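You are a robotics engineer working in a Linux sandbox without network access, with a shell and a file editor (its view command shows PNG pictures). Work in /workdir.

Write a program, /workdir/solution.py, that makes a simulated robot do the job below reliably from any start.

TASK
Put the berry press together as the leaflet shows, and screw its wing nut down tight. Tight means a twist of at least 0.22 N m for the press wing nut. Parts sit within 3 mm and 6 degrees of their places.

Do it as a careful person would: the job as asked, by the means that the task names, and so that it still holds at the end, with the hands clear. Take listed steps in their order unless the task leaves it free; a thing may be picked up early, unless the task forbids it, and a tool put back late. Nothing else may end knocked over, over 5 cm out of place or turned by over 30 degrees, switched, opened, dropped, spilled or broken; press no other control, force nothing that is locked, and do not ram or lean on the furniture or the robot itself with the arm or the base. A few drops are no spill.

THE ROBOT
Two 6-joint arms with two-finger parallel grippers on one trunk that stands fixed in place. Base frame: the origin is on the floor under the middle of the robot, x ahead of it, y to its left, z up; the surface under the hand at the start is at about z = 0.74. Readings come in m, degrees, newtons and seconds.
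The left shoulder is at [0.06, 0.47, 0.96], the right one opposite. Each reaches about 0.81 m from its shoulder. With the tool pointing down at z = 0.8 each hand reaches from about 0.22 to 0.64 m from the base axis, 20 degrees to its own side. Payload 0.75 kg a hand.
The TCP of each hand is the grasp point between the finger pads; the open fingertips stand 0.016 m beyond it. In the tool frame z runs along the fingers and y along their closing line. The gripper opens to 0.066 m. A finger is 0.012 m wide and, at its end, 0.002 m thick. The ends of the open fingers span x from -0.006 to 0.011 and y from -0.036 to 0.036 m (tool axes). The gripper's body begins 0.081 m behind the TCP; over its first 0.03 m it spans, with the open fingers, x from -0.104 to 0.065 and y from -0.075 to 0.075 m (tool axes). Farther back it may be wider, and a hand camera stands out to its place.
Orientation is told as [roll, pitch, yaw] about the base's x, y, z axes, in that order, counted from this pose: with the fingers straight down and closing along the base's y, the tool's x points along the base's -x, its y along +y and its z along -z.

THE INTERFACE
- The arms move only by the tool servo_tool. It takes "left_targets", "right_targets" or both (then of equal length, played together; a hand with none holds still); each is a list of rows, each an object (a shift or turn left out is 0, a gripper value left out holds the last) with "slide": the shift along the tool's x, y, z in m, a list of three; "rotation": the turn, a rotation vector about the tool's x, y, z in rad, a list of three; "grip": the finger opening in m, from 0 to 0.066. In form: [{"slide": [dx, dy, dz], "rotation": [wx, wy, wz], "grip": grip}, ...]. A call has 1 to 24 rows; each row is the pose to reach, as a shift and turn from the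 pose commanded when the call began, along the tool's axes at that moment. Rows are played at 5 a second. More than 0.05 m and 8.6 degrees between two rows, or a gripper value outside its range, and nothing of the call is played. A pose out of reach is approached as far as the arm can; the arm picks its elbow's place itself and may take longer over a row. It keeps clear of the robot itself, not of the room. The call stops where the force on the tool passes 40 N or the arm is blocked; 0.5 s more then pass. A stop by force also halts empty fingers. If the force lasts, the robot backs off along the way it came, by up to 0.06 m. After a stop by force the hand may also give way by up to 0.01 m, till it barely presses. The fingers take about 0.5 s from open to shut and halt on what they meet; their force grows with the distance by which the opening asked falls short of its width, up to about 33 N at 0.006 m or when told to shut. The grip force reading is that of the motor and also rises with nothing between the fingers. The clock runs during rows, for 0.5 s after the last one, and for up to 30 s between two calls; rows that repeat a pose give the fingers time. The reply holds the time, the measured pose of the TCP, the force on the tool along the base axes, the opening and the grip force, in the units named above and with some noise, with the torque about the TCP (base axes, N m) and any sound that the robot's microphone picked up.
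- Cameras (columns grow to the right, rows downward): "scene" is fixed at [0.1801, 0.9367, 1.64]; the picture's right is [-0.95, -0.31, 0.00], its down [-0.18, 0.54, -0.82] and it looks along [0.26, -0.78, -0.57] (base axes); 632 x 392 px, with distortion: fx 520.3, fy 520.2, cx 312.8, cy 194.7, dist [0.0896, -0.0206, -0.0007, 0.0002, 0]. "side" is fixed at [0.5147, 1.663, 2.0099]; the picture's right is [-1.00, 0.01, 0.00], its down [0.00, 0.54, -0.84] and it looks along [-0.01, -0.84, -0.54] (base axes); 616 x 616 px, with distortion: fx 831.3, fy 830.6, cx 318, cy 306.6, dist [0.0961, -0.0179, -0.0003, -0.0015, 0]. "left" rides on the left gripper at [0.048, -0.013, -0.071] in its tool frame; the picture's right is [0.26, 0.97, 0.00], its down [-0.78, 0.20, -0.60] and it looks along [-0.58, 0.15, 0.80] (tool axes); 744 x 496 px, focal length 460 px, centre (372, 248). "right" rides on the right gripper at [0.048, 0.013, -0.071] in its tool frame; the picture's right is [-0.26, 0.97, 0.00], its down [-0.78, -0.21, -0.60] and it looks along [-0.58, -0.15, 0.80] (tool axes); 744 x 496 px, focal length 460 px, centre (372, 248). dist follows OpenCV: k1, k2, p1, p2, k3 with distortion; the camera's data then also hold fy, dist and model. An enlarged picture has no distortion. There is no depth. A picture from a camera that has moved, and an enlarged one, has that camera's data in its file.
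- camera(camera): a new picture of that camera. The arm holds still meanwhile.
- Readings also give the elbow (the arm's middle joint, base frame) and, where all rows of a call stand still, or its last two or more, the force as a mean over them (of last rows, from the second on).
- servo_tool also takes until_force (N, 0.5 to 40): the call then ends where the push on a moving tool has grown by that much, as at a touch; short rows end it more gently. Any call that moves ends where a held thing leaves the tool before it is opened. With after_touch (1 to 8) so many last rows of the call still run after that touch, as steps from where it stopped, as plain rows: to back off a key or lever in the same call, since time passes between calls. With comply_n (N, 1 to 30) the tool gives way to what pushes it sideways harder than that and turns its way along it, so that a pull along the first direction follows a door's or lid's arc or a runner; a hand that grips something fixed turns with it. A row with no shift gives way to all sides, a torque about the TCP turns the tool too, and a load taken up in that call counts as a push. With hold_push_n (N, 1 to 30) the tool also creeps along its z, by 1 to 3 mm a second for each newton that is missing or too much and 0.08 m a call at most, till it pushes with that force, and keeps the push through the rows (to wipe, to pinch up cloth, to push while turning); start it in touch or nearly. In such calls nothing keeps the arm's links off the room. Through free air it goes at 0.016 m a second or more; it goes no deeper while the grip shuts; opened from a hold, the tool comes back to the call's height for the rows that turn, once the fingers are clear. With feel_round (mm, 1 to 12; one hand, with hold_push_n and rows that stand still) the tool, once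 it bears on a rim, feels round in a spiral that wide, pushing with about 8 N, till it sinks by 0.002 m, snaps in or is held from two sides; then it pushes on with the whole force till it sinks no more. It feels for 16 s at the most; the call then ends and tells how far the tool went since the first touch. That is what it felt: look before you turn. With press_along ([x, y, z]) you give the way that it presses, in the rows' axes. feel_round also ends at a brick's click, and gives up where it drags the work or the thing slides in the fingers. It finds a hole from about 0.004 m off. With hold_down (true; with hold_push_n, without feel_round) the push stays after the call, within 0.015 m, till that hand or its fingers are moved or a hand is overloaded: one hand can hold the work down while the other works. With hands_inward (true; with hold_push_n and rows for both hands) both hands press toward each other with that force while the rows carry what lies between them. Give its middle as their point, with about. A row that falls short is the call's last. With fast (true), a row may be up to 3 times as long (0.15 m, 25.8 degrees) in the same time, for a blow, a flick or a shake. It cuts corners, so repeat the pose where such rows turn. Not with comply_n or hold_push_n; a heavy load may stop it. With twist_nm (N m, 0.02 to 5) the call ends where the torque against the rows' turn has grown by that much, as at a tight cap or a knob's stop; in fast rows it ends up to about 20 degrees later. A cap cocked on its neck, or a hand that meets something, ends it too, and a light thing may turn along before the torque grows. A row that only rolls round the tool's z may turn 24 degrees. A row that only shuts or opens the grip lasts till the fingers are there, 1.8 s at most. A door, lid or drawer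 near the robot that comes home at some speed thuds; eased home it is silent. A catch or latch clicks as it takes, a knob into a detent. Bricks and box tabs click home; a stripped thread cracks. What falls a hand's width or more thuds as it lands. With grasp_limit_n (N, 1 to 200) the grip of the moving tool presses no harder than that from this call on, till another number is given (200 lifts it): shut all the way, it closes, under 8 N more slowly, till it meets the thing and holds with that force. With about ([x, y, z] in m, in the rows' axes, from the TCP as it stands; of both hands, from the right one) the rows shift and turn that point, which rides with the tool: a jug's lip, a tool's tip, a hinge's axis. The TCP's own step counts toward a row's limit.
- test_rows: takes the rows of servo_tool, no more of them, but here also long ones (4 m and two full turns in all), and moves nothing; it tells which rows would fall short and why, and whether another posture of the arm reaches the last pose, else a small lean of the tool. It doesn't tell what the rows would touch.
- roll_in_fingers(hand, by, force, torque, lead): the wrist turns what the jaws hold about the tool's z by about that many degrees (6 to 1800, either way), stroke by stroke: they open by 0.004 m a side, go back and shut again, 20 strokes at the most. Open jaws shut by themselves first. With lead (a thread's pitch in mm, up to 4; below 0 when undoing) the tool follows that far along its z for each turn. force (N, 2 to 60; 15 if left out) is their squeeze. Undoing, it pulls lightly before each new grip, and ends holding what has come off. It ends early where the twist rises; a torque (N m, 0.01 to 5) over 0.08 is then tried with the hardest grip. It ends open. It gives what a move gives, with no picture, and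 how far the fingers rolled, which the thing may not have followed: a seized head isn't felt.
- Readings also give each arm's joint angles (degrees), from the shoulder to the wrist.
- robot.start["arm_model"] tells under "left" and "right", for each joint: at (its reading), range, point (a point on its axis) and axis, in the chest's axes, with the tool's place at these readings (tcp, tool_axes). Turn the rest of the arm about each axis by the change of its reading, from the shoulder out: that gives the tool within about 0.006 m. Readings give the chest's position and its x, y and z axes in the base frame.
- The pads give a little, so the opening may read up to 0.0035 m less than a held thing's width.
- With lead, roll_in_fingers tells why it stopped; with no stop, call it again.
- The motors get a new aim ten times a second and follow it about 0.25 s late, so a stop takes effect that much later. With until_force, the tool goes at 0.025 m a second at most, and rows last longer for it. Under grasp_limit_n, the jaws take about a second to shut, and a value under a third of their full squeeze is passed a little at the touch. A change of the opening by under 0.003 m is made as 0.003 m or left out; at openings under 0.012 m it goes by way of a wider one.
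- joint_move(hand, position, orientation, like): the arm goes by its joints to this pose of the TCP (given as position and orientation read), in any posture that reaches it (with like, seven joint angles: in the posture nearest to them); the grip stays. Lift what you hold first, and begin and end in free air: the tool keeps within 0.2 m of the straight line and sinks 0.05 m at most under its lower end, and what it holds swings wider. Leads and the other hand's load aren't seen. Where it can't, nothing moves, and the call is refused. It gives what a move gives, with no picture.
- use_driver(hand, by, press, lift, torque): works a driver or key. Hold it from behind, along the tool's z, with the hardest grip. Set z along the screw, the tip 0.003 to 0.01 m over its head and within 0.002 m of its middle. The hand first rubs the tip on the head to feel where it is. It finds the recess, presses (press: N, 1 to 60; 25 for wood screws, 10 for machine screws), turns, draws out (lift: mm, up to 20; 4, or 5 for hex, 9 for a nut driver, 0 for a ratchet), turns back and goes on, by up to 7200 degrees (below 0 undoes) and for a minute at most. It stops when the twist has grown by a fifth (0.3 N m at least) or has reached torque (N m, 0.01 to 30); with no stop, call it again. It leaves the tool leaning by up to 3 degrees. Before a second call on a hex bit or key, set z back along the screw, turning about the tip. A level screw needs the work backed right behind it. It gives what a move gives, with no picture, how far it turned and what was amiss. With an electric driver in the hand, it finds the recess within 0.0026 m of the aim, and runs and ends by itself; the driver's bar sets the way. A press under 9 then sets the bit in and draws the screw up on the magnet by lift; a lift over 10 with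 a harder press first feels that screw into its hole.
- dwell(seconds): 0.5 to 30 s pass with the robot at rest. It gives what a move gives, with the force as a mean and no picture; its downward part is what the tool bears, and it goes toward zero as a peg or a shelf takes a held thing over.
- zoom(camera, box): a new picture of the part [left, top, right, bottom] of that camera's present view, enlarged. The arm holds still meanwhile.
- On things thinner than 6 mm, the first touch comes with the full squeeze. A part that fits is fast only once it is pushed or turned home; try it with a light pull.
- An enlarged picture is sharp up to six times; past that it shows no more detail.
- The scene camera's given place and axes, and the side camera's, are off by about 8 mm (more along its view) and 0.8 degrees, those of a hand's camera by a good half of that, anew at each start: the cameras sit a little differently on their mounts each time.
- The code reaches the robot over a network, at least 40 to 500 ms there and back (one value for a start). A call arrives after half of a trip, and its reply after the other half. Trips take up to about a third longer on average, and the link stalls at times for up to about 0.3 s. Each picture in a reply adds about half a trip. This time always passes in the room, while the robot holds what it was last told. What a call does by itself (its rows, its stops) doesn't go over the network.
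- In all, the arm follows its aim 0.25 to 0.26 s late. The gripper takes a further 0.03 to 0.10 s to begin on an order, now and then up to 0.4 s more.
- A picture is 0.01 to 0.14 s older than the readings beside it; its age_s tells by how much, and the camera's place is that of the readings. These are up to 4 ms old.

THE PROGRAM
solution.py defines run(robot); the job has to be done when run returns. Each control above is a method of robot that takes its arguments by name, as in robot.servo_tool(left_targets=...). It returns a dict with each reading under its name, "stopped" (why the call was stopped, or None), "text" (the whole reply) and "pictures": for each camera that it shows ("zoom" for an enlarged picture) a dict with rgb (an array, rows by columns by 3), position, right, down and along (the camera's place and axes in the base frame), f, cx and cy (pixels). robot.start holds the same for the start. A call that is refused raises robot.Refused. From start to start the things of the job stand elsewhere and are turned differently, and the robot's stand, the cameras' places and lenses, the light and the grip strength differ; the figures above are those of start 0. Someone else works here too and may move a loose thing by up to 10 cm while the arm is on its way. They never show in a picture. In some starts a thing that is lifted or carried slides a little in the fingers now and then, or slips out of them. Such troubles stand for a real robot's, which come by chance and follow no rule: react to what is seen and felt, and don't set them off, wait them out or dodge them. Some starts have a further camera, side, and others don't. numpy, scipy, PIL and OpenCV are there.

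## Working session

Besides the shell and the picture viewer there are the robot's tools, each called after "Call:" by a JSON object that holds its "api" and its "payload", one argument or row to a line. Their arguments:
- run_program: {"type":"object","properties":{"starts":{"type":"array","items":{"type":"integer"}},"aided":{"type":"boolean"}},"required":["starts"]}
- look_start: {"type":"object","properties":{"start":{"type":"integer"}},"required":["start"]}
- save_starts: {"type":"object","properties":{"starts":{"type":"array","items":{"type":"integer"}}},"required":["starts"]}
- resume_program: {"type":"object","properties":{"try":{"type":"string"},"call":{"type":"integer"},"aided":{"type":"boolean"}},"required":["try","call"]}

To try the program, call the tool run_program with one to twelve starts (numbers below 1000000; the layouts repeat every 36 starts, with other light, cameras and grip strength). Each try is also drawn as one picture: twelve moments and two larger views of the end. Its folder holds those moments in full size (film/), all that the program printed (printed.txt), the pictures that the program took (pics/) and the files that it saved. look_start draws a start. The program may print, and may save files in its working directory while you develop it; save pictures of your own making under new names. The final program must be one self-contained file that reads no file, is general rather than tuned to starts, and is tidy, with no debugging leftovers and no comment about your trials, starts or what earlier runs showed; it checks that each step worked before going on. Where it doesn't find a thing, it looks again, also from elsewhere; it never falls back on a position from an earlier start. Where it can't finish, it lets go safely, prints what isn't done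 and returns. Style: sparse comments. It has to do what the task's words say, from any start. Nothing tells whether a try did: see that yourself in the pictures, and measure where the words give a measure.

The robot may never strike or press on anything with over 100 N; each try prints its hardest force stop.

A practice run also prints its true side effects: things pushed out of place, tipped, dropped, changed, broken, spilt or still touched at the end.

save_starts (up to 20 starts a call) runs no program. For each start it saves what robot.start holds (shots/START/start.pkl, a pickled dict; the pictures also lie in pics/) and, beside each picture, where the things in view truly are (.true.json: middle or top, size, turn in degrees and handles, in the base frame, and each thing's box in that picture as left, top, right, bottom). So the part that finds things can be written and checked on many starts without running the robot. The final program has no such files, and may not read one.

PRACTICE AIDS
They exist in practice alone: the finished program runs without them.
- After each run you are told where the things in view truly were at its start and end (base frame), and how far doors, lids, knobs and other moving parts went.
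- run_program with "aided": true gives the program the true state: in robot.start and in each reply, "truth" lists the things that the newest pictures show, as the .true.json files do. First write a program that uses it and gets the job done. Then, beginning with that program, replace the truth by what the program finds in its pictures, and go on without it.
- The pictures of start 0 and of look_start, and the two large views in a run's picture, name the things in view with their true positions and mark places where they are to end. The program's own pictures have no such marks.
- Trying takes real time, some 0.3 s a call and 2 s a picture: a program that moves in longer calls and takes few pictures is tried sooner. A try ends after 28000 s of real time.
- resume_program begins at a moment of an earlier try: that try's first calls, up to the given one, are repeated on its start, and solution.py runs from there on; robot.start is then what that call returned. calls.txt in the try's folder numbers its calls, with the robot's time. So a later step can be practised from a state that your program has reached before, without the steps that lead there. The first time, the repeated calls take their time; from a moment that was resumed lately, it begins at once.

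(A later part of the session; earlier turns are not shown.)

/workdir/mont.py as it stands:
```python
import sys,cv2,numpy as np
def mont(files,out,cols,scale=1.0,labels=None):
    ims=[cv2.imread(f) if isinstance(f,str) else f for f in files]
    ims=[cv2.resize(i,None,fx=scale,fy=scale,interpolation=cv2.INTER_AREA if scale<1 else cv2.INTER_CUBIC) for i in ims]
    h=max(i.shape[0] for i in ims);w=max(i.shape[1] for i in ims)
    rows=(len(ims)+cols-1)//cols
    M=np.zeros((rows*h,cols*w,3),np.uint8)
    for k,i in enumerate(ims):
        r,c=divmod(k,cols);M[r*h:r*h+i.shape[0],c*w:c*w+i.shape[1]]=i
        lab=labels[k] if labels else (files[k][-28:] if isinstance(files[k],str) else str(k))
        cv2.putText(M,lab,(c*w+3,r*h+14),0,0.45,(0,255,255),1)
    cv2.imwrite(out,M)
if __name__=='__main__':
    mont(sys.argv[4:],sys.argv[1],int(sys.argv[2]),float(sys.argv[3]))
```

```bash
cd /workdir; cat src/g_cell.py
```

```text
# ---------------------------------------------------------------- the work cell and what is seen in it

ON_TABLE = spread([5, 5, 0.3], [0.1, 0.1, 8])


class Thing(Body):
    """A part, with the covariance of its pose; its frame's origin is the middle of its foot."""

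    def __init__(self, name, shape, symmetry=0.0):
        super().__init__(shape, Frame(np.eye(4)))
        self.name, self.symmetry, self.cov = name, symmetry, None
        self.middle = (shape.low + shape.high) / 2
        self.placed = False
        self.skin = shape.skin(0.009)

    @property
    def centre(self):
        return apply(self.frame.world, self.middle)

    def put(self, T, cov, parent=None):
        self.frame.parent, self.cov = parent, cov
        self.frame.T = np.array(T) if parent is None else inv(parent.world) @ T


class Eye:
    """A camera that stands in the room."""

    def __init__(self, robot, name):
        self.robot, self.name = robot, name
        picture = robot.start['pictures'][name]
        self.whole, self.bulge = View(picture), picture.get('dist', [0])[0]
        self.frame, self.cov = self.whole.frame, spread([10, 10, 14], 0.8)

    def picture(self, centre, radius):
        """An enlarged view of a ball, or None if that is out of sight."""
        whole = self.whole
        uv, depth = whole.project(centre)
        if not whole.inside(uv, 0):
            return None
        off = uv - whole.centre
        uv = whole.centre + off * (1 + self.bulge * (off @ off) / whole.f ** 2)
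        half = whole.size * np.clip(radius * whole.f / depth / whole.size.min(), 1 / 12, 0.5)
        uv = np.clip(uv, half, whole.size - half)
        reply = self.robot.zoom(camera=self.name, box=np.r_[uv - half, uv + half].tolist())
        return View(reply['pictures']['zoom'], self.frame)


class Cell:
    def __init__(self, robot):
        self.hands = []
        self.left, self.right = Hand(robot, 'left', self.hands), Hand(robot, 'right', self.hands)
        self.eyes = [Eye(robot, name) for name in ('scene', 'side') if name in robot.start['pictures']]
        self.table = TABLE
        self.base, self.rack = Thing('base', base_shape(), 2 * np.pi), Thing('rack', rack_shape(True), np.pi)
        self.grid = Thing('drain grid', turned_shape([(43.6, 4), (14, 20)], 6.6))
        self.hoop = Thing('basket hoop', hoop_shape(), np.pi)
        self.plate = Thing('pressing plate', turned_shape([(46.8, 11.5), (14.8, 85)], 6.6))
        self.block = Thing('pressing block', turned_shape([(25, 31)], 6.6, 8.6))
        self.collar = Thing('thrust collar', turned_shape([(19, 11)], 6.6, 8.6))
        self.nut = Thing('wing nut', nut_shape(), np.pi)
        self.parts = [self.grid, self.hoop, self.plate, self.block, self.collar, self.nut]
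        self.staves = []
        self.things = [self.base, self.rack] + self.parts
        self.trunk = Body(Shape(), Frame(np.eye(4)))
        self.trunk.shape.block(pose([-0.1, 0, 0.5]), [0.62, 1.4, 0.87])

    def other(self, hand):
        return self.right if hand is self.left else self.left

    def known(self):
        return [thing for thing in self.things if thing.cov is not None]

    def space(self, hand, ignore=(), width=None, load=None):
        obstacles = [t for t in self.known() if t is not hand.held and t not in ignore]
        if load is None and hand.held:
            load = apply(hand.held.frame.T, hand.held.skin)
        return Space(hand, obstacles + self.other(hand).bodies + [self.trunk], self.table, width, load)

    def go(self, hand, T, opening=None):
        self.space(hand, width=opening and max(opening, hand.width)).travel(T, opening)

    def rest_pose(self, hand):
        """A drawn-in pose that hides the least of the table from the room's cameras."""
        area = np.array([[x, y, self.table + 0.05] for x in np.linspace(0.4, 0.75, 8) for y in np.linspace(-0.5, 0.3, 17)])
        side, options = np.sign(hand.chain.shoulder[1]), []
        for swing in side * np.radians([-15, 0, 15, 35] if side > 0 else [-15, 0, 12]):
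            T = pose(hand.chain.shoulder + 0.2 * heading(swing) + 0.09 * EZ, leaning(swing, 5 * DEG))
            parts = zip([link.shape for link in hand.links] + [PALM], hand.chain.links(hand.chain.inverse(T)))
            hidden = sum(shape.hides(apply(inv(F), eye.frame.T[:3, 3]), apply(inv(F), area), 0.01).sum()
                         for shape, F in parts for eye in self.eyes)
            options.append((hidden + side * swing, T))
        return min(options, key=lambda option: option[0])[1]

    def rest(self, hand):
        self.go(hand, self.rest_pose(hand))

    def zooms(self, centre, radius):
        return [view for view in (eye.picture(centre, radius) for eye in self.eyes) if view]

    def stage(self, views, subjects, fingers=()):
        """Tells each view what to fit and what only hides; gives the frames that may move."""
        marks = [t for t in (self.base, self.rack) if t.cov is not None and t not in subjects]
        scenery = self.known() + [body for hand in self.hands for body in hand.bodies]
        free = {thing.frame: thing.cov for thing in subjects}
        for view in views:
            owner = next((hand for hand in self.hands if view.frame is hand.camera), None)
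            view.bodies = marks + list(subjects) + [f for h in fingers if h is not owner for f in h.fingers]
            view.screens = [b for b in scenery if b not in view.bodies and not (owner and b is owner.bodies[-1])]
        for hand in self.hands:
            if hand in fingers or hand.held in subjects or any(v.frame is hand.camera for v in views):
                free[hand.tool] = hand.error.covariance(hand.q)
        for eye in self.eyes:
            if any(view.frame is eye.frame for view in views):
                free[eye.frame] = eye.cov + spread(0.1, 0.005)
        return free

    def see(self, views, subjects=(), fingers=(), least=0.45, reach=None, keep=True):
        """Fits the views and takes over the result, unless too few of the expected edges were there."""
        free = self.stage(views, subjects, fingers)
        before = {frame: frame.T.copy() for frame in free}
        for seed in range(3):
            fit = Fit(views, free).run(reach, seed)
            shares = [fit.share(body) for body in subjects] or [fit.share()]
            good = all(share > least and amount > 12 for share, amount in shares)
            if good and keep:
                break
            fit.result = {frame: frame.T for frame in free}
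            for frame, T in before.items():
                frame.T = T.copy()
            if not keep:
                return fit
        else:
            return None
        places = [thing.frame.world for thing in subjects]
        for hand in self.hands:
            if hand.tool in free:
                hand.error.learn(hand.q, hand.tool.T, fit.covariance(hand.tool))
                hand.refresh()
        for eye in self.eyes:
            if eye.frame in free:
                eye.cov = fit.covariance(eye.frame)
        for thing, T in zip(subjects, places):
            thing.put(T, fit.covariance(thing.frame), thing.frame.parent)
        return fit

    def viewpoints(self, hand, point, distances=(0.22, 0.28), slopes=(35, 50), bearings=None):
        """Reachable, free tool poses whose camera sees a point above its fingertips; the handiest first."""
        space, found = self.space(hand), []
        towards = np.arctan2(*(point - hand.chain.shoulder)[1::-1])
        sight = unit(mm(0, 0, 45) - hand.camera.T[:3, 3])
        rise = np.arctan2(-sight[0], sight[2])
        for bearing in towards + np.radians(range(-75, 76, 15)) if bearings is None else bearings:
            for distance in distances:
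                for slope in np.radians(slopes):
                    R = leaning(bearing, np.pi / 2 - slope - rise)
                    T = pose(point - R @ (hand.camera.T[:3, 3] + distance * sight), R)
                    room, clear = space.rate(T[None])
                    if room > 3 * DEG and clear > 0.025:
                        found.append((space.length(hand.q, hand.error.solve(T)), T))
        return [T for _, T in sorted(found, key=lambda item: item[0])]

    def calibrate(self, hand):
        """Finds where the camera truly sits on the hand, from the fingers in its picture."""
        for attempt in range(6):
            view = hand.picture()
            view.bodies = hand.fingers
            hand.camera.T = hand.given_mount.copy()
            if Fit([view], {hand.camera: spread([3, 3, 6], 0.35)}).run(80, attempt).share()[0] > 0.8:
                return
            self.go(hand, shifted(self.rest_pose(hand), [0.05 + 0.03 * attempt, 0, -0.015 * attempt]))
        raise Trouble('the %s camera does not show its fingers' % hand.name)

    def search(self, thing, view, middle, radius, cov, rests=None, spacing=2.5 * MM):
        """Looks for a thing on the table in one view, and takes over the best place that fits."""
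        depth = view.project(middle)[1]
        finder = Finder(view, np.clip(0.65 * spacing * view.f / depth, 1, 12))
        if rests is None:
            rests = [upright((0, 0, 0), a) for a in np.arange(0, thing.symmetry or 0.1, 15 * DEG)]
        was, best, thing.cov = (thing.frame.world, thing.cov), (0.66, None), None
        self.stage([view], [])
        for score, T in finder.best(thing.shape, rests, np.r_[middle[:2], self.table], radius, spacing):
            if score < 0.24:
                break
            thing.put(T, cov)
            fit = self.see([view], [thing], reach=4 * spacing * view.f / depth, keep=False)
            share, amount = fit.share(thing)
            view.bodies, view.screens = [thing], []
            share *= min(1, 1.4 * amount / view.edges(thing, whole=True)[4].sum())
            if share > best[0]:
                best = share, fit.result[thing.frame]
        if best[1] is not None:
            thing.put(best[1], cov)
            if self.see([view], [thing], reach=4 * spacing * view.f / depth):
                return True
        thing.put(*was)
        return False

    def prospects(self, places, radius):
        """Views of the places, one after another: from the room's cameras, then from the hands."""
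        for eye in self.eyes:
            for place in places:
                view = eye.picture(place, radius)
                if view:
                    yield view, place
        for pick in (0, -1):
            for place in places:
                hand = self.left if place[1] > 0 else self.right
                poses = self.viewpoints(hand, place, (0.28, 0.34), (50, 62))
                if poses:
                    self.go(hand, poses[pick])
                    yield hand.picture(), place

    def locate(self, things, places, radius=0.15, spacing=2.5 * MM):
        """Finds things that stand on the table near any of the places."""
        missing = list(things)
        for view, place in self.prospects(places, radius):
            for thing in list(missing):
                if self.search(thing, view, place, 1.6 * radius, ON_TABLE, spacing=spacing):
                    missing.remove(thing)
            if not missing:
                return
        raise Trouble('cannot find the ' + ', the '.join(thing.name for thing in missing))

    def survey(self):
        for hand in self.hands:
            hand.jump(hand.q)
            self.rest(hand)
            self.calibrate(hand)
        area = [np.array([x, y, self.table]) for y in (0, -0.25, 0.25, -0.45, 0.45) for x in (0.5, 0.68)]
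        self.locate([self.base], area, 0.2, 5 * MM)
        self.table = self.base.frame.T[2, 3]
        for eye in self.eyes:
            eye.cov = spread([10, 10, 14], 0.8)
            for radius in (0.25, 0.14):
                view = eye.picture(self.base.centre, radius)
                if view:
                    self.see([view])
        for hand in self.hands:
            self.train(hand)
        self.locate([self.rack], area[4:] + area[:4], 0.2, 5 * MM)
        self.locate(self.parts, area[2:4] + area[6:8] + area[:2] + area[4:6] + area[8:])

    def train(self, hand):
        """Learns the arm's errors from a few different views of the press's base."""
        point, seen = apply(self.base.frame.T, [0, 0, FLOOR]), []
        for _ in range(8):
            poses = self.viewpoints(hand, point, (0.26, 0.32), (38, 55))
            if seen:
                Q = hand.error.solve(np.array(poses))
                poses = [poses[np.argmax(np.linalg.norm(Q[:, None] - seen, axis=2).min(1))]]
            self.go(hand, poses[0])
            seen.append(hand.q)
            if self.see([hand.picture()], least=0.6) and len(seen) >= 3:
                return self.rest(hand)
        raise Trouble('the %s hand cannot make out the base' % hand.name)
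```

```bash
cd /workdir; cat src/h_handling.py exp/e4.py exp/trace.py build.py dev.py
```

```text
# ---------------------------------------------------------------- picking up and setting down

PAD = mm(3.3, 0, 9)


class Grasp:
    """The tool's pose in a thing's frame, with the fingers' pads at a point of it."""

    def __init__(self, at, towards, tilt, width, spare):
        R = leaning(towards, tilt)
        self.T, self.tilt = pose(at - R @ PAD, R), tilt
        self.width, self.opening = width, min(width + 2 * spare, OPEN)
        self.release = min(width + 12 * MM, OPEN)


class Seat:
    """Where a thing is to stand, and how far above that its foot meets the opening that guides it."""

    def __init__(self, T, entry=0.0, aside=(0, 0, 0), drop=0.0):
        self.T, self.entry, self.aside, self.drop = T, entry, np.array(aside, float), drop

    def raised(self, height, turn=0.0):
        return shifted(self.T, EZ * height) @ upright((0, 0, 0), turn)


def backed(T, distance):
    return T @ pose(-EZ * distance)


def merit(room, clear):
    if room < 0 or clear < 1.5 * MM:
        return -np.inf
    return -np.exp(-room / (7 * DEG)) - np.exp(-clear / (5 * MM))


class Handling(Cell):
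    def turns(self, thing):
        return np.arange(0, 2 * np.pi - 0.01, thing.symmetry or 10 * DEG)

    def best_pick(self, hand, thing, grasp, T=None):
        """The merit and the tool's pose of the best way to take a thing that stands at T."""
        T = thing.frame.world if T is None else T
        others = self.space(hand, [thing], grasp.opening)
        others.table -= 5 * MM
        own = Space(hand, [Body(thing.shape, Frame(T))], -np.inf, grasp.opening)
        best = -np.inf, None
        for turn in self.turns(thing):
            at = T @ upright((0, 0, 0), turn) @ grasp.T
            way = np.array([backed(at, 0.045), backed(at, 0.022), at, shifted(at, EZ * 0.035)])
            score = merit(*others.rate(way))
            if score > best[0] and own.rate(way[:3])[1] > 0:
                best = score, at
        return best

    def best_turn(self, hand, thing, grip, opening, seat):
        """The merit, the turn and the height of release of the best way to set a thing on its seat."""
        space = self.space(hand, [thing], opening, load=np.zeros((0, 3)))
        best = -np.inf, None, None
        for turn in self.turns(thing):
            for drop in np.arange(0, seat.drop + MM, 4 * MM):
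                way = [seat.raised(z, turn) @ grip for z in np.linspace(seat.entry + 8 * MM, drop, 2 + int(seat.entry / 0.03))]
                way = [shifted(way[0], seat.aside)] + way + [self.way_out(way[-1])]
                room, clear = space.rate(np.array(way))
                score = merit(room, clear) - drop / 0.03
                if score > best[0]:
                    best = score, turn, drop
                if room < 0 or clear > 8 * MM:
                    break
        return best

    def way_out(self, T):
        return shifted(backed(T, 0.03), EZ * 0.008)

    def choose(self, hand, thing, grasps, seat, T=None):
        """The merit and the grasp that suit both taking a thing and setting it down."""
        best = -np.inf, None
        for grasp in grasps:
            score = self.best_pick(hand, thing, grasp, T)[0]
            if score > best[0]:
                score += self.best_turn(hand, thing, grasp.T, grasp.release, seat)[0]
                if score > best[0]:
                    best = score, grasp
        return best

    def take(self, hand, thing, grasp):
        """Takes a standing thing and lifts it a little."""
        at = self.best_pick(hand, thing, grasp)[1]
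        if at is None:
            raise Trouble('no way to take the ' + thing.name)
        grip = inv(thing.frame.world) @ at
        for distance in (0.045, 0.02):
            T = backed(thing.frame.world @ grip, distance)
            self.go(hand, T, grasp.opening) if distance > 0.03 else hand.glide(T)
            thing.cov = spread([2, 2, 0.3], [0.2, 0.2, 2])
            if not self.see([hand.picture()], [thing]):
                raise Trouble('the %s is not where it was' % thing.name)
        at = thing.frame.world @ grip
        hand.glide(at, relax=False)
        hand.settle(apply(at, PAD), PAD, 1.0 * MM, 1.2 * MM, 3)
        hand.relax()
        hand.grip(0, 5)
        if not -4.5 * MM < hand.width - grasp.width < 2.5 * MM:
            raise Trouble('the fingers missed the ' + thing.name)
        T = thing.frame.world
        across = hand.tool.T[:3, 1]
        T = shifted(T, across * (across @ (apply(hand.tool.T, PAD) - apply(at, PAD))))
        thing.put(T, spread(1, 1.5), hand.tool)
        hand.held, hand.hold = thing, grasp
        hand.glide(shifted(hand.tool.T, EZ * 0.035), 0.005, free=False)
        self.check_hold(hand)

    def loosened(self, hand, mm, deg):
        """The covariance of a held thing that may have slid along the pads or swung between them."""
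        back = inv(hand.held.frame.T)
        R, o = back[:3, :3], apply(back, PAD)
        A = np.block([[R, np.cross(o, R.T).T], [np.zeros((3, 3)), R]])
        return A @ spread([mm, 0.3 * mm, mm], [0.4 * deg, deg, 0.4 * deg]) @ A.T

    def check_hold(self, hand):
        thing = hand.held
        if hand.width < hand.hold.width - 5 * MM:
            raise Trouble('the %s slipped out of the fingers' % thing.name)
        thing.cov = self.loosened(hand, 1.5, 3)
        self.see([hand.picture()], [thing])

    def post(self, watcher, thing, point, away_from=None):
        """Brings a hand to where its camera has a good view of a thing near a point."""
        probe = copy.copy(self.eyes[0].whole)
        probe.f, probe.size, probe.centre = watcher.lens_data
        options, was = [], watcher.tool.T
        for T in [was] + self.viewpoints(watcher, point, (0.21, 0.27), (22, 38, 52)):
            watcher.tool.T, probe.frame = T, watcher.camera
            self.stage([probe], [thing])
            probe.screens = [body for body in probe.screens if body not in watcher.links]
            seen = [probe.edges(body)[4].sum() for body in (thing, self.base)]
            sight = unit((point - watcher.camera.world[:3, 3]) * [1, 1, 0])
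            across = 1.0 if away_from is None else np.linalg.norm(np.cross(sight, unit(away_from * [1, 1, 0])))
            score = np.sqrt(seen[0] * min(seen[1], 500)) * (0.4 + across)
            options.append((score * (1.25 if T is was else 1), T))
        watcher.tool.T = was
        best = max(options, key=lambda option: option[0])[1]
        if best is not was:
            self.go(watcher, best, OPEN)

    def watch(self, hand, mm, deg):
        """Measures where the held thing is, with all cameras."""
        thing = hand.held
        thing.cov = thing.cov + self.loosened(hand, mm, deg)
        views = [self.other(hand).picture()] + self.zooms(thing.centre - EZ * 0.05, 0.13) + [hand.picture()]
        if not self.see(views, [thing]):
            raise Trouble('cannot make out the %s in the hand' % thing.name)

    def set_down(self, hand, seat):
        thing, grasp = hand.held, hand.hold
        _, turn, drop = self.best_turn(hand, thing, inv(thing.frame.T), grasp.release, seat)
        if turn is None:
            raise Trouble('no way to set the %s down' % thing.name)

        def tool(height):
            return seat.raised(height, turn) @ inv(thing.frame.T)

        hover = seat.entry + 7 * MM
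        self.go(hand, shifted(tool(hover + 8 * MM), seat.aside))
        self.post(self.other(hand), thing, apply(seat.raised(hover), thing.middle * 0.5) - EZ * 0.03, hand.tool.T[:3, 2])
        self.watch(hand, 1.5, 3)
        hand.glide(tool(hover + 4 * MM))
        self.watch(hand, 0.3, 0.5)
        foot = thing.frame.T[:3, 3]
        hand.glide(tool(hover - 3 * MM), relax=False)
        hand.settle(seat.raised(hover - 3 * MM)[:3, 3], foot)
        heights = np.r_[seat.entry - 6 * MM:drop:-0.025, drop - 3 * MM * (drop == 0)]
        for height in heights:
            hand.slide(seat.raised(height)[:3, 3], foot, free=False)
            above = (thing.frame.world - seat.T)[2, 3]
            self.note(hand, height, seat)
            if above > max(height, drop) + 5 * MM:
                raise Trouble('the %s does not go down' % thing.name)
        self.let_go(hand, seat.raised(0, turn))

    def let_go(self, hand, T):
        thing = hand.held
        hand.relax()
        hand.grip(hand.hold.release)
        hand.held = None
        thing.put(T, spread(1, 1))
        hand.glide(self.way_out(hand.tool.T), 0.005)

    def note(self, *args):
        pass

def run(robot):
    robot = Spy(robot)
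    cell = Handling(robot)
    t0 = _time.time()
    cell.survey()
    note('survey real', _time.time() - t0)
    h, z = cell.right, FLOOR
    for thing, height, width, spare, drop in ((cell.grid, 16, 28, 10, 24), (cell.plate, 75, 29.6, 10, 0), (cell.block, 21, 50, 8, 0), (cell.collar, 11.5, 38, 10, 0)):
        grasps = [Grasp(mm(0, 0, height), 0, t * DEG, width * MM, spare * MM) for t in np.arange(20, 60, 2.5)]
        seat = Seat(cell.base.frame.T @ pose(EZ * z), ROD_TOP - z, drop=drop * MM)
        grasp = cell.choose(h, thing, grasps, seat)[1]
        cell.take(h, thing, grasp)
        cell.set_down(h, seat)
        cell.see([cell.left.picture()], [thing])
        note(thing.name, in_base(cell, thing), truth_of(cell, thing))
        z += thing.shape.high[2]
    note('real', _time.time() - t0)


# ---- dev tracer
import pickle, time as _time, sys as _sys
np.set_printoptions(precision=2, suppress=True, linewidth=200)
class Trace:
    n = 0; calls = 0; truth = {}; t = 0; save = True; verbose = False; cell = None
_out = open('trace.txt', 'w')
def note(*a):
    print('[%d %.0fs]' % (Trace.calls, Trace.t), *a, file=_out, flush=True)
def fmt(d): return '(%s | %s)' % (' '.join('%.1f' % (x / MM) for x in d[:3]), ' '.join('%.1f' % (x / DEG) for x in d[3:]))
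def overlay(view):
    im = view.rgb[..., ::-1].copy()
    cols = [(0, 255, 0), (255, 255, 0), (255, 0, 255), (0, 255, 255), (255, 128, 0)]
    for k, b in enumerate(view.bodies):
        for u in view.edges(b)[2]: cv2.circle(im, (int(u[0] * 16), int(u[1] * 16)), 9, cols[k % 5], -1, cv2.LINE_AA, 4)
    return im
class Spy:
    def __init__(s, robot): s.r = robot; s.start = robot.start; s.Refused = robot.Refused; s.take(robot.start)
    def take(s, r):
        Trace.t = r.get('time_s', Trace.t)
        if r.get('truth'):
            Trace.last = r['truth']
            for t in r['truth']: Trace.truth[t['name']] = t
    def __getattr__(s, name):
        f = getattr(s.r, name)
        def g(**k):
            Trace.calls += 1
            r = f(**k); s.take(r)
            if r.get('stopped'): note('STOPPED', name, r['stopped'])
            txt = r.get('text', '')
            for line in txt.split('\n'):
                if any(w in line.lower() for w in ('sound', 'heard', 'thud', 'click', 'crack', 'slid', 'left the')): note('TEXT', line)
            return r
        return g
def owner(cell, frame):
    for h in cell.hands:
        if frame is h.camera or frame is h.tool: return h.name
    for e in cell.eyes:
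        if frame is e.frame: return e.name
    for t in cell.things:
        if frame is t.frame: return t.name
    return '?'
_see = Cell.see
def see(self, views, subjects=(), *a, **k):
    frames = [h.tool for h in self.hands] + [e.frame for e in self.eyes] + [t.frame for t in subjects]
    before = [f.T.copy() for f in frames]; t0 = _time.time()
    fit = _see(self, views, subjects, *a, **k)
    if k.get('keep', True):
        Trace.n += 1
        moved = ['%s%s' % (owner(self, f), fmt(gap(b, f.T))) for f, b in zip(frames, before) if np.abs(f.T - b).max() > 1e-9]
        sh = 'FAILED' if fit is None else ' '.join('%s/%s:%.2f(%d)' % (owner(self, v.frame)[:2], owner(self, b.frame)[-5:], s, n) for (v, b), (s, n) in fit.support.items())
        note('see#%d' % Trace.n, _sys._getframe(1).f_code.co_name, sh, '>', ' '.join(moved), '%.1fs' % (_time.time() - t0))
        if Trace.save:
            for v in views: cv2.imwrite('v%03d_%s.jpg' % (Trace.n, owner(self, v.frame)), overlay(v), [1, 88])
    elif Trace.verbose:
        note('   try', subjects[0].name, '%.2f(%d)' % fit.share(subjects[0]), np.round(fit.result[subjects[0].frame][:3, 3] * 1000))
    return fit
Cell.see = see
def in_base(cell, thing):
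    D = inv(cell.base.frame.T) @ thing.frame.world
    return 'xyz %s yaw %.1f tilt %.1f' % (np.round(D[:3, 3] * 1000, 1), yaw_of(D) / DEG, tilt_of(D) / DEG)

def _note(self, hand, height, seat):
    note('   lower to %.0f:' % (height / MM), fmt(gap(seat.T, hand.held.frame.world)), 'F', hand.force, 'w %.1f' % (hand.width / MM))
Handling.note = _note
def wrap_method(cls, name, after=None):
    f = getattr(cls, name)
    def g(self, *a, **k):
        t0 = _time.time()
        r = f(self, *a, **k)
        if after: after(self, r, _time.time() - t0, *a, **k)
        return r
    setattr(cls, name, g)
wrap_method(Hand, 'grip', lambda h, r, t, w, *a: note('grip', h.name, '%.0f -> %.1f' % (w / MM, r / MM), h.squeeze, 'q', np.round(h.q / DEG)))
wrap_method(Handling, 'choose', lambda c, r, t, h, th, *a, **k: note('choose', h.name, th.name, '%.2f' % r[0], r[1] and 'tilt %.0f' % (r[1].tilt / DEG), '%.1fs' % t))
def truth_of(cell, thing):
    c = thing.centre - cell.base.frame.T[:3, 3]
    c = cell.base.frame.T[:3, :3].T @ c
    cands = [t for t in getattr(Trace, 'last', []) if thing.name in t['name']]
    if not cands: return 'no truth'
    t = min(cands, key=lambda t: np.linalg.norm(np.array(t['centre']) - [.53, -.05, .74] - c))
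    return 'TRUE %s yaw %s tilt %s; believed %s' % (np.round((np.array(t['centre']) - [.53, -.05, .74]) * 1000), t['yaw'], t['tilt'], np.round(c * 1000, 1))
import sys,glob
# python3 build.py [extra files...]  -> solution.py
parts=sorted(glob.glob('/workdir/src/[a-y]_*.py'))+(sys.argv[1:] or ['/workdir/src/z_run.py'])
open('/workdir/solution.py','w').write(''.join(open(p).read() for p in parts))
import glob,pickle,os,time,json
from mont import mont
for _f in sorted(glob.glob('/workdir/src/[a-y]_*.py')): exec(compile(open(_f).read(),_f,'exec'))
np.set_printoptions(precision=4,suppress=True,linewidth=170)
def draw(view,scale=1.0,crop=None,col=None):
    im=cv2.resize(view.rgb[...,::-1],None,fx=scale,fy=scale,interpolation=cv2.INTER_CUBIC)
    cols=[(0,255,0),(255,255,0),(255,0,255),(0,255,255),(255,128,0)]
    for k,b in enumerate(view.bodies):
        uv=view.edges(b)[2]
        for u in (uv+.5)*scale-.5: cv2.circle(im,(int(u[0]*16),int(u[1]*16)),int(10*max(1,scale*.6)),cols[k%5],-1,cv2.LINE_AA,4)
    if crop: im=im[int(crop[1]*scale):int(crop[3]*scale),int(crop[0]*scale):int(crop[2]*scale)]
    return im
def shape_fit(make,par,names,views,free,iters=6,widths=(2.5,1.5,1,.8),sig=2.0,verbose=True):
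    """make(par)->dict key->Shape ; bodies carry .key ; par in mm"""
    def setp(p):
        S=make(p)
        for v in views:
            for b in v.bodies+v.screens:
                if hasattr(b,'key'): b.shape=S[b.key]
        return S
    p0=dict(par); fit=Fit(views,free)
    for it in range(iters):
        S=setp(par); J,w,E=fit.sample(int(2*widths[0])+2)
        base=[(v,b,sl,v.edges(b)) for v,b,sl in fit.groups]
        K=np.zeros((len(J),len(names)))
        for j,n in enumerate(names):
            for h in (1e-3,-1e-3):
                q=dict(par); q[n]+=h; S2=make(q)
                if all(len(S2[k].edges)==len(S[k].edges) for k in S): break
            setp(q)
            for v,b,sl,e in base:
                K[sl,j]=((v.edges(b,e[0])[2]-e[2])*e[3]).sum(1)/h
        setp(par)
        A=np.c_[J,K]; n=J.shape[1]; info=np.zeros((A.shape[1],)*2); info[:n,:n]=fit.info; info[n:,n:]=np.eye(len(names))/sig**2
        off=np.r_[fit.offset(),[par[k]-p0[k] for k in names]]
        where,clear=Fit.peaks(E); d=np.zeros(A.shape[1])
        for width in np.repeat(widths if it<iters-2 else widths[-2:],3):
            miss=where-(A@d)[:,None]; like=clear*np.exp(-.5*(miss/width)**2); tot=like.sum(1); k=w*tot/(tot+.12)
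            H=(A.T*k)@A+info; pull=(like*miss).sum(1)/(tot+1e-9)
            d+=np.linalg.solve(H,A.T@(k*pull)-info@(d+off))
        fit.move(d[:n])
        for j,k_ in enumerate(names): par[k_]+=d[n+j]
    setp(par); sd=np.sqrt(np.diag(np.linalg.inv(H)))[n:]
    if verbose: print(' '.join(f'{k}={par[k]:.2f}({s:.2f})' for k,s in zip(names,sd)), 'rms',np.sqrt((k*pull**2).sum()/k.sum()).round(2),'inl',(k.sum()/w.sum()).round(2))
    return fit
```

```bash
cd /workdir; ls runs/017_start0 | head -50; grep -v 'search\|train\|survey s' runs/017_start0/trace.txt | cut -c1-260 | tail -20; tail -30 runs/017_start0/calls.txt | cut -c1-220
```

```text
calls.txt
film
film.png
pics
printed.txt
solution.py
trace.txt
v001_scene.jpg
v002_scene.jpg
v003_scene.jpg
v004_side.jpg
v005_side.jpg
v006_left.jpg
v007_left.jpg
v008_left.jpg
v009_right.jpg
v010_right.jpg
v011_right.jpg
v012_scene.jpg
v013_scene.jpg
v014_scene.jpg
v015_scene.jpg
v016_scene.jpg
v017_scene.jpg
v018_scene.jpg
v019_right.jpg
v020_right.jpg
v021_right.jpg
v022_left.jpg
v022_right.jpg
v022_scene.jpg
v022_side.jpg
v023_left.jpg
v023_right.jpg
v023_scene.jpg
v023_side.jpg
[41 112s] survey real 111.51175570487976
[41 112s] choose right drain grid -0.62 tilt 58 4.7s
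[44 147s] see#19 take ri/ grid:0.87(202) > right(-1.4 0.5 0.7 | 0.0 -0.2 0.1) drain grid(-0.7 0.5 -0.0 | -0.0 0.0 0.0) 0.1s
[46 150s] see#20 take ri/ grid:0.85(232) > right(-0.2 0.0 0.2 | 0.0 -0.0 0.0) drain grid(-0.4 0.2 -0.0 | -0.0 0.0 0.0) 0.1s
[49 155s] grip right 0 -> 27.2 32.7 q [ 33.  67.  68. -86.  41. 124.]
[51 158s] see#21 check_hold ri/ grid:0.66(229) > drain grid(0.3 -0.0 0.6 | 0.0 0.1 0.0) 0.1s
[61 183s] see#22 watch le/base:0.95(434) le/rack:0.96(52) le/ grid:0.81(144) sc/base:0.93(650) sc/ grid:0.86(138) si/base:0.89(896) si/ grid:0.94(227) ri/ grid:0.64(230) > left(0.4 0.7 0.3 | 0.0 -0.0 0.1) right(0.7 -0.5 -0.5 | -0.0 -0.3 0.2) scene(0.1 -0.1 -0.
[66 186s] see#23 watch le/base:0.95(436) le/rack:0.96(52) le/ grid:0.80(144) sc/base:0.92(671) sc/ grid:0.86(138) si/base:0.88(923) si/ grid:0.95(227) ri/ grid:0.61(230) > left(-0.0 0.1 0.0 | 0.0 0.0 0.0) right(0.2 -0.1 0.0 | 0.0 -0.0 0.0) scene(0.0 -0.0 -0.0 
[71 194s]    lower to 159: (1.3 1.6 163.6 | 0.1 0.5 90.6) F [-4.1 -1.9  1.7] w 27.2
[72 196s]    lower to 134: (0.8 2.5 147.3 | 0.5 -1.3 90.8) F [-1.9 -2.4  9.1] w 26.1
43 147.3 s servo_tool
44 147.5 s camera
45 149.7 s servo_tool
46 149.8 s camera
47 151.9 s servo_tool
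48 152.8 s servo_tool
49 154.6 s servo_tool
50 157.6 s servo_tool
51 157.8 s camera
52 164.1 s servo_tool
53 165.8 s servo_tool
54 168.7 s servo_tool
55 174.4 s servo_tool
56 179.9 s servo_tool
57 183.0 s servo_tool
58 183.1 s camera
59 183.4 s zoom
60 183.6 s zoom
61 183.9 s camera
62 185.9 s servo_tool
63 186.1 s camera
64 186.3 s zoom
65 186.6 s zoom
66 186.8 s camera
67 188.8 s servo_tool
68 189.9 s servo_tool
69 190.9 s servo_tool
70 192.0 s servo_tool
71 193.5 s servo_tool
72 195.9 s servo_tool
```

View /workdir/start0/pics/000_scene.png

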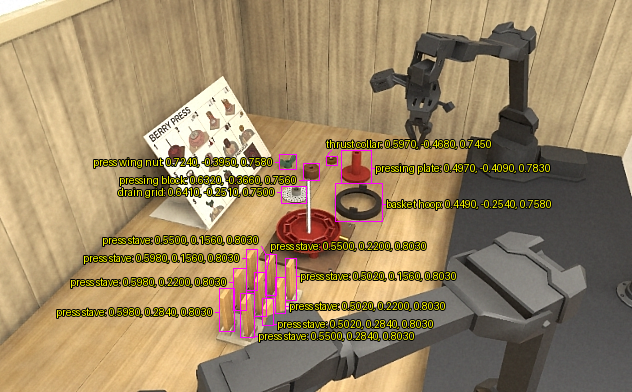

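```bash
cd /workdir; ls runs/017_start0/film; python3 mont.py tmp/m.png 2 1 runs/017_start0/v023_left.jpg runs/017_start0/v023_right.jpg runs/017_start0/v023_scene.jpg runs/017_start0/v023_side.jpg
```

```text
00_0s.png
01_14s.png
02_33s.png
03_45s.png
04_59s.png
05_70s.png
06_98s.png
07_112s.png
08_142s.png
09_158s.png
10_180s.png
11_196s.png
```

View /workdir/tmp/m.png

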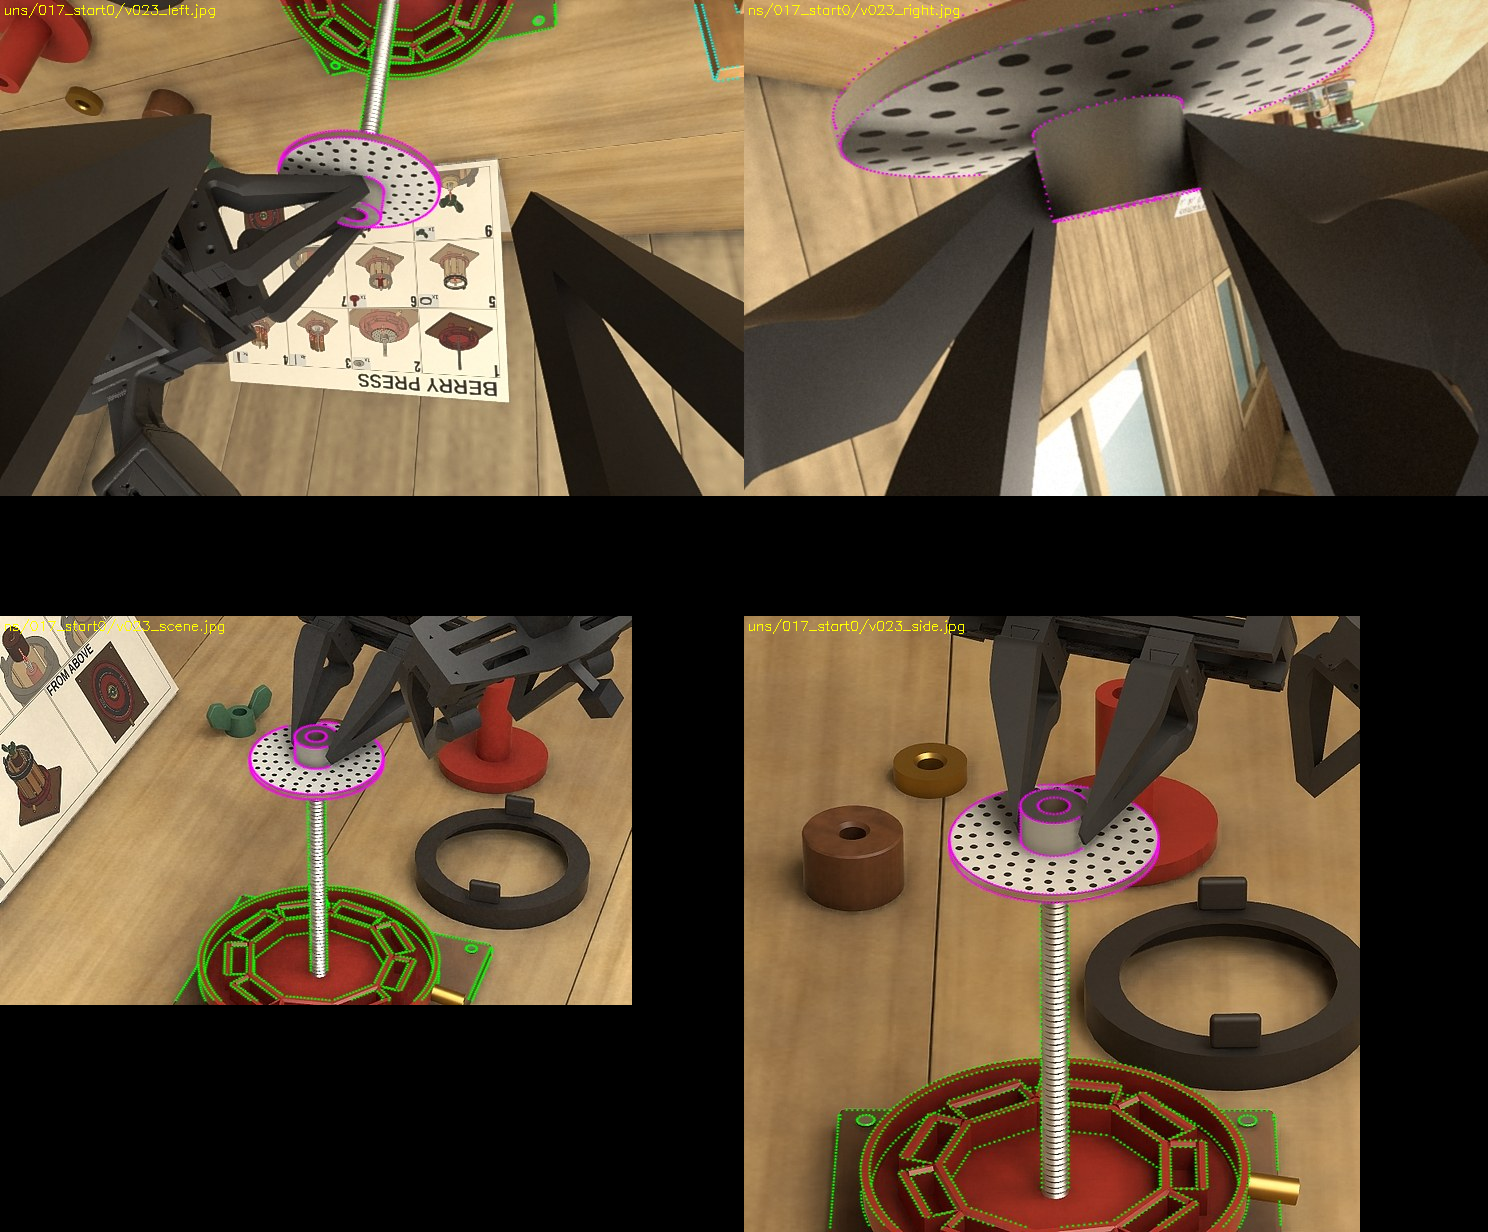

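View /workdir/runs/017_start0/film.png

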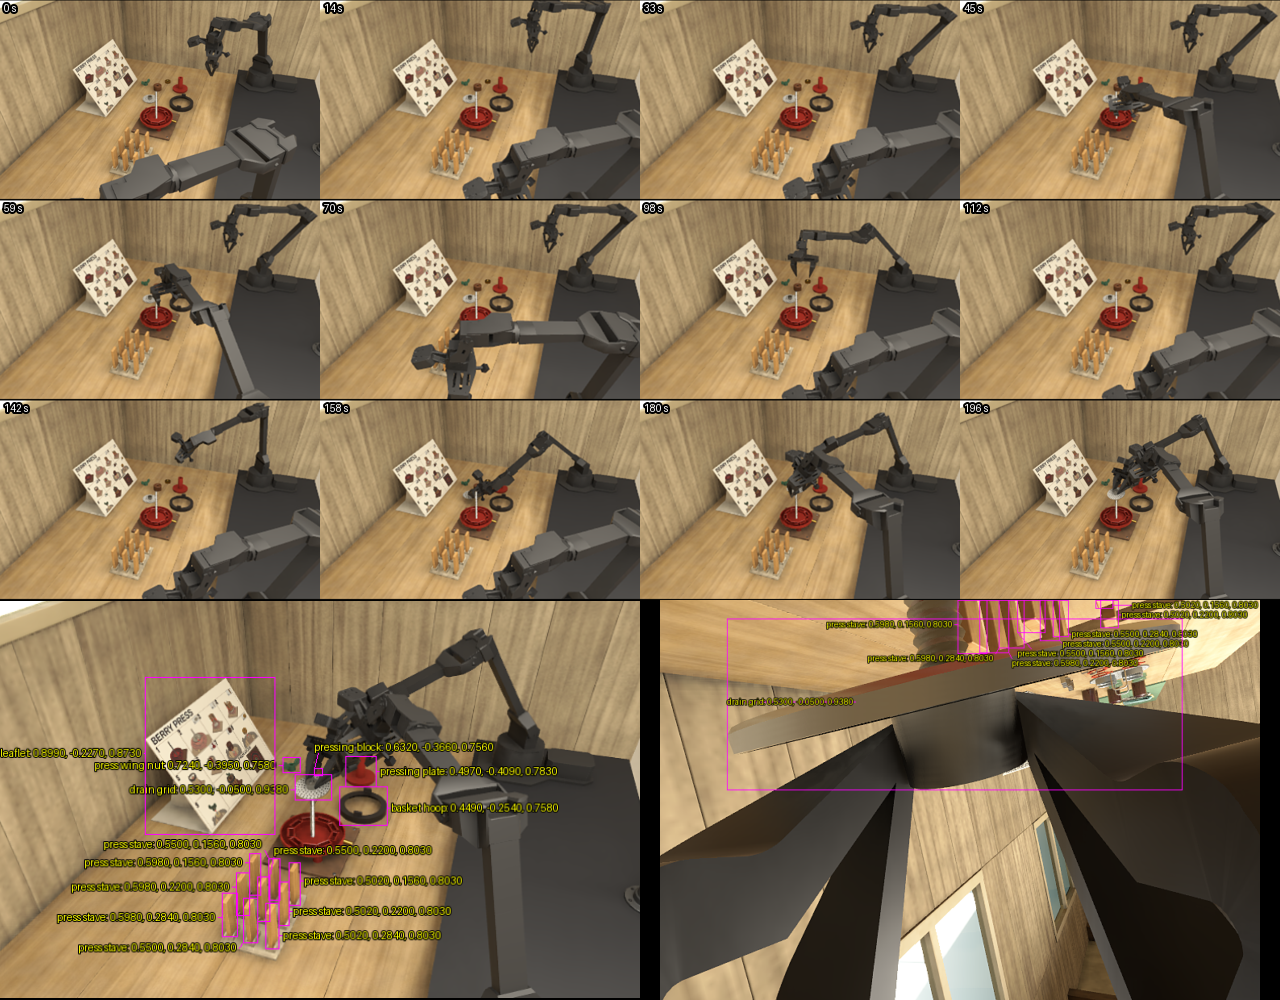

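```bash
cd /workdir; python3 -c "
import cv2
im=cv2.imread('runs/017_start0/film/11_196s.png'); print(im.shape)
c=im[130:260,240:400]; cv2.imwrite('tmp/m.png',cv2.resize(c,None,fx=6,fy=6,interpolation=cv2.INTER_CUBIC))
"; cat runs/017_start0/printed.txt | tail -8 | cut -c1-300; ls runs/017_start0/pics | tail
```

```text
(400, 640, 3)
  File "solution.py", line 1666, in run
    cell.set_down(h, seat)
    ~~~~~~~~~~~~~^^^^^^^^^
  File "solution.py", line 1557, in set_down
    raise Trouble('the %s does not go down' % thing.name)
<run_path>.Trouble: the drain grid does not go down
082_right.json
082_right.png
084_left.json
084_left.png
085_zoom.json
085_zoom.png
086_zoom.json
086_zoom.png
087_right.json
087_right.png
```

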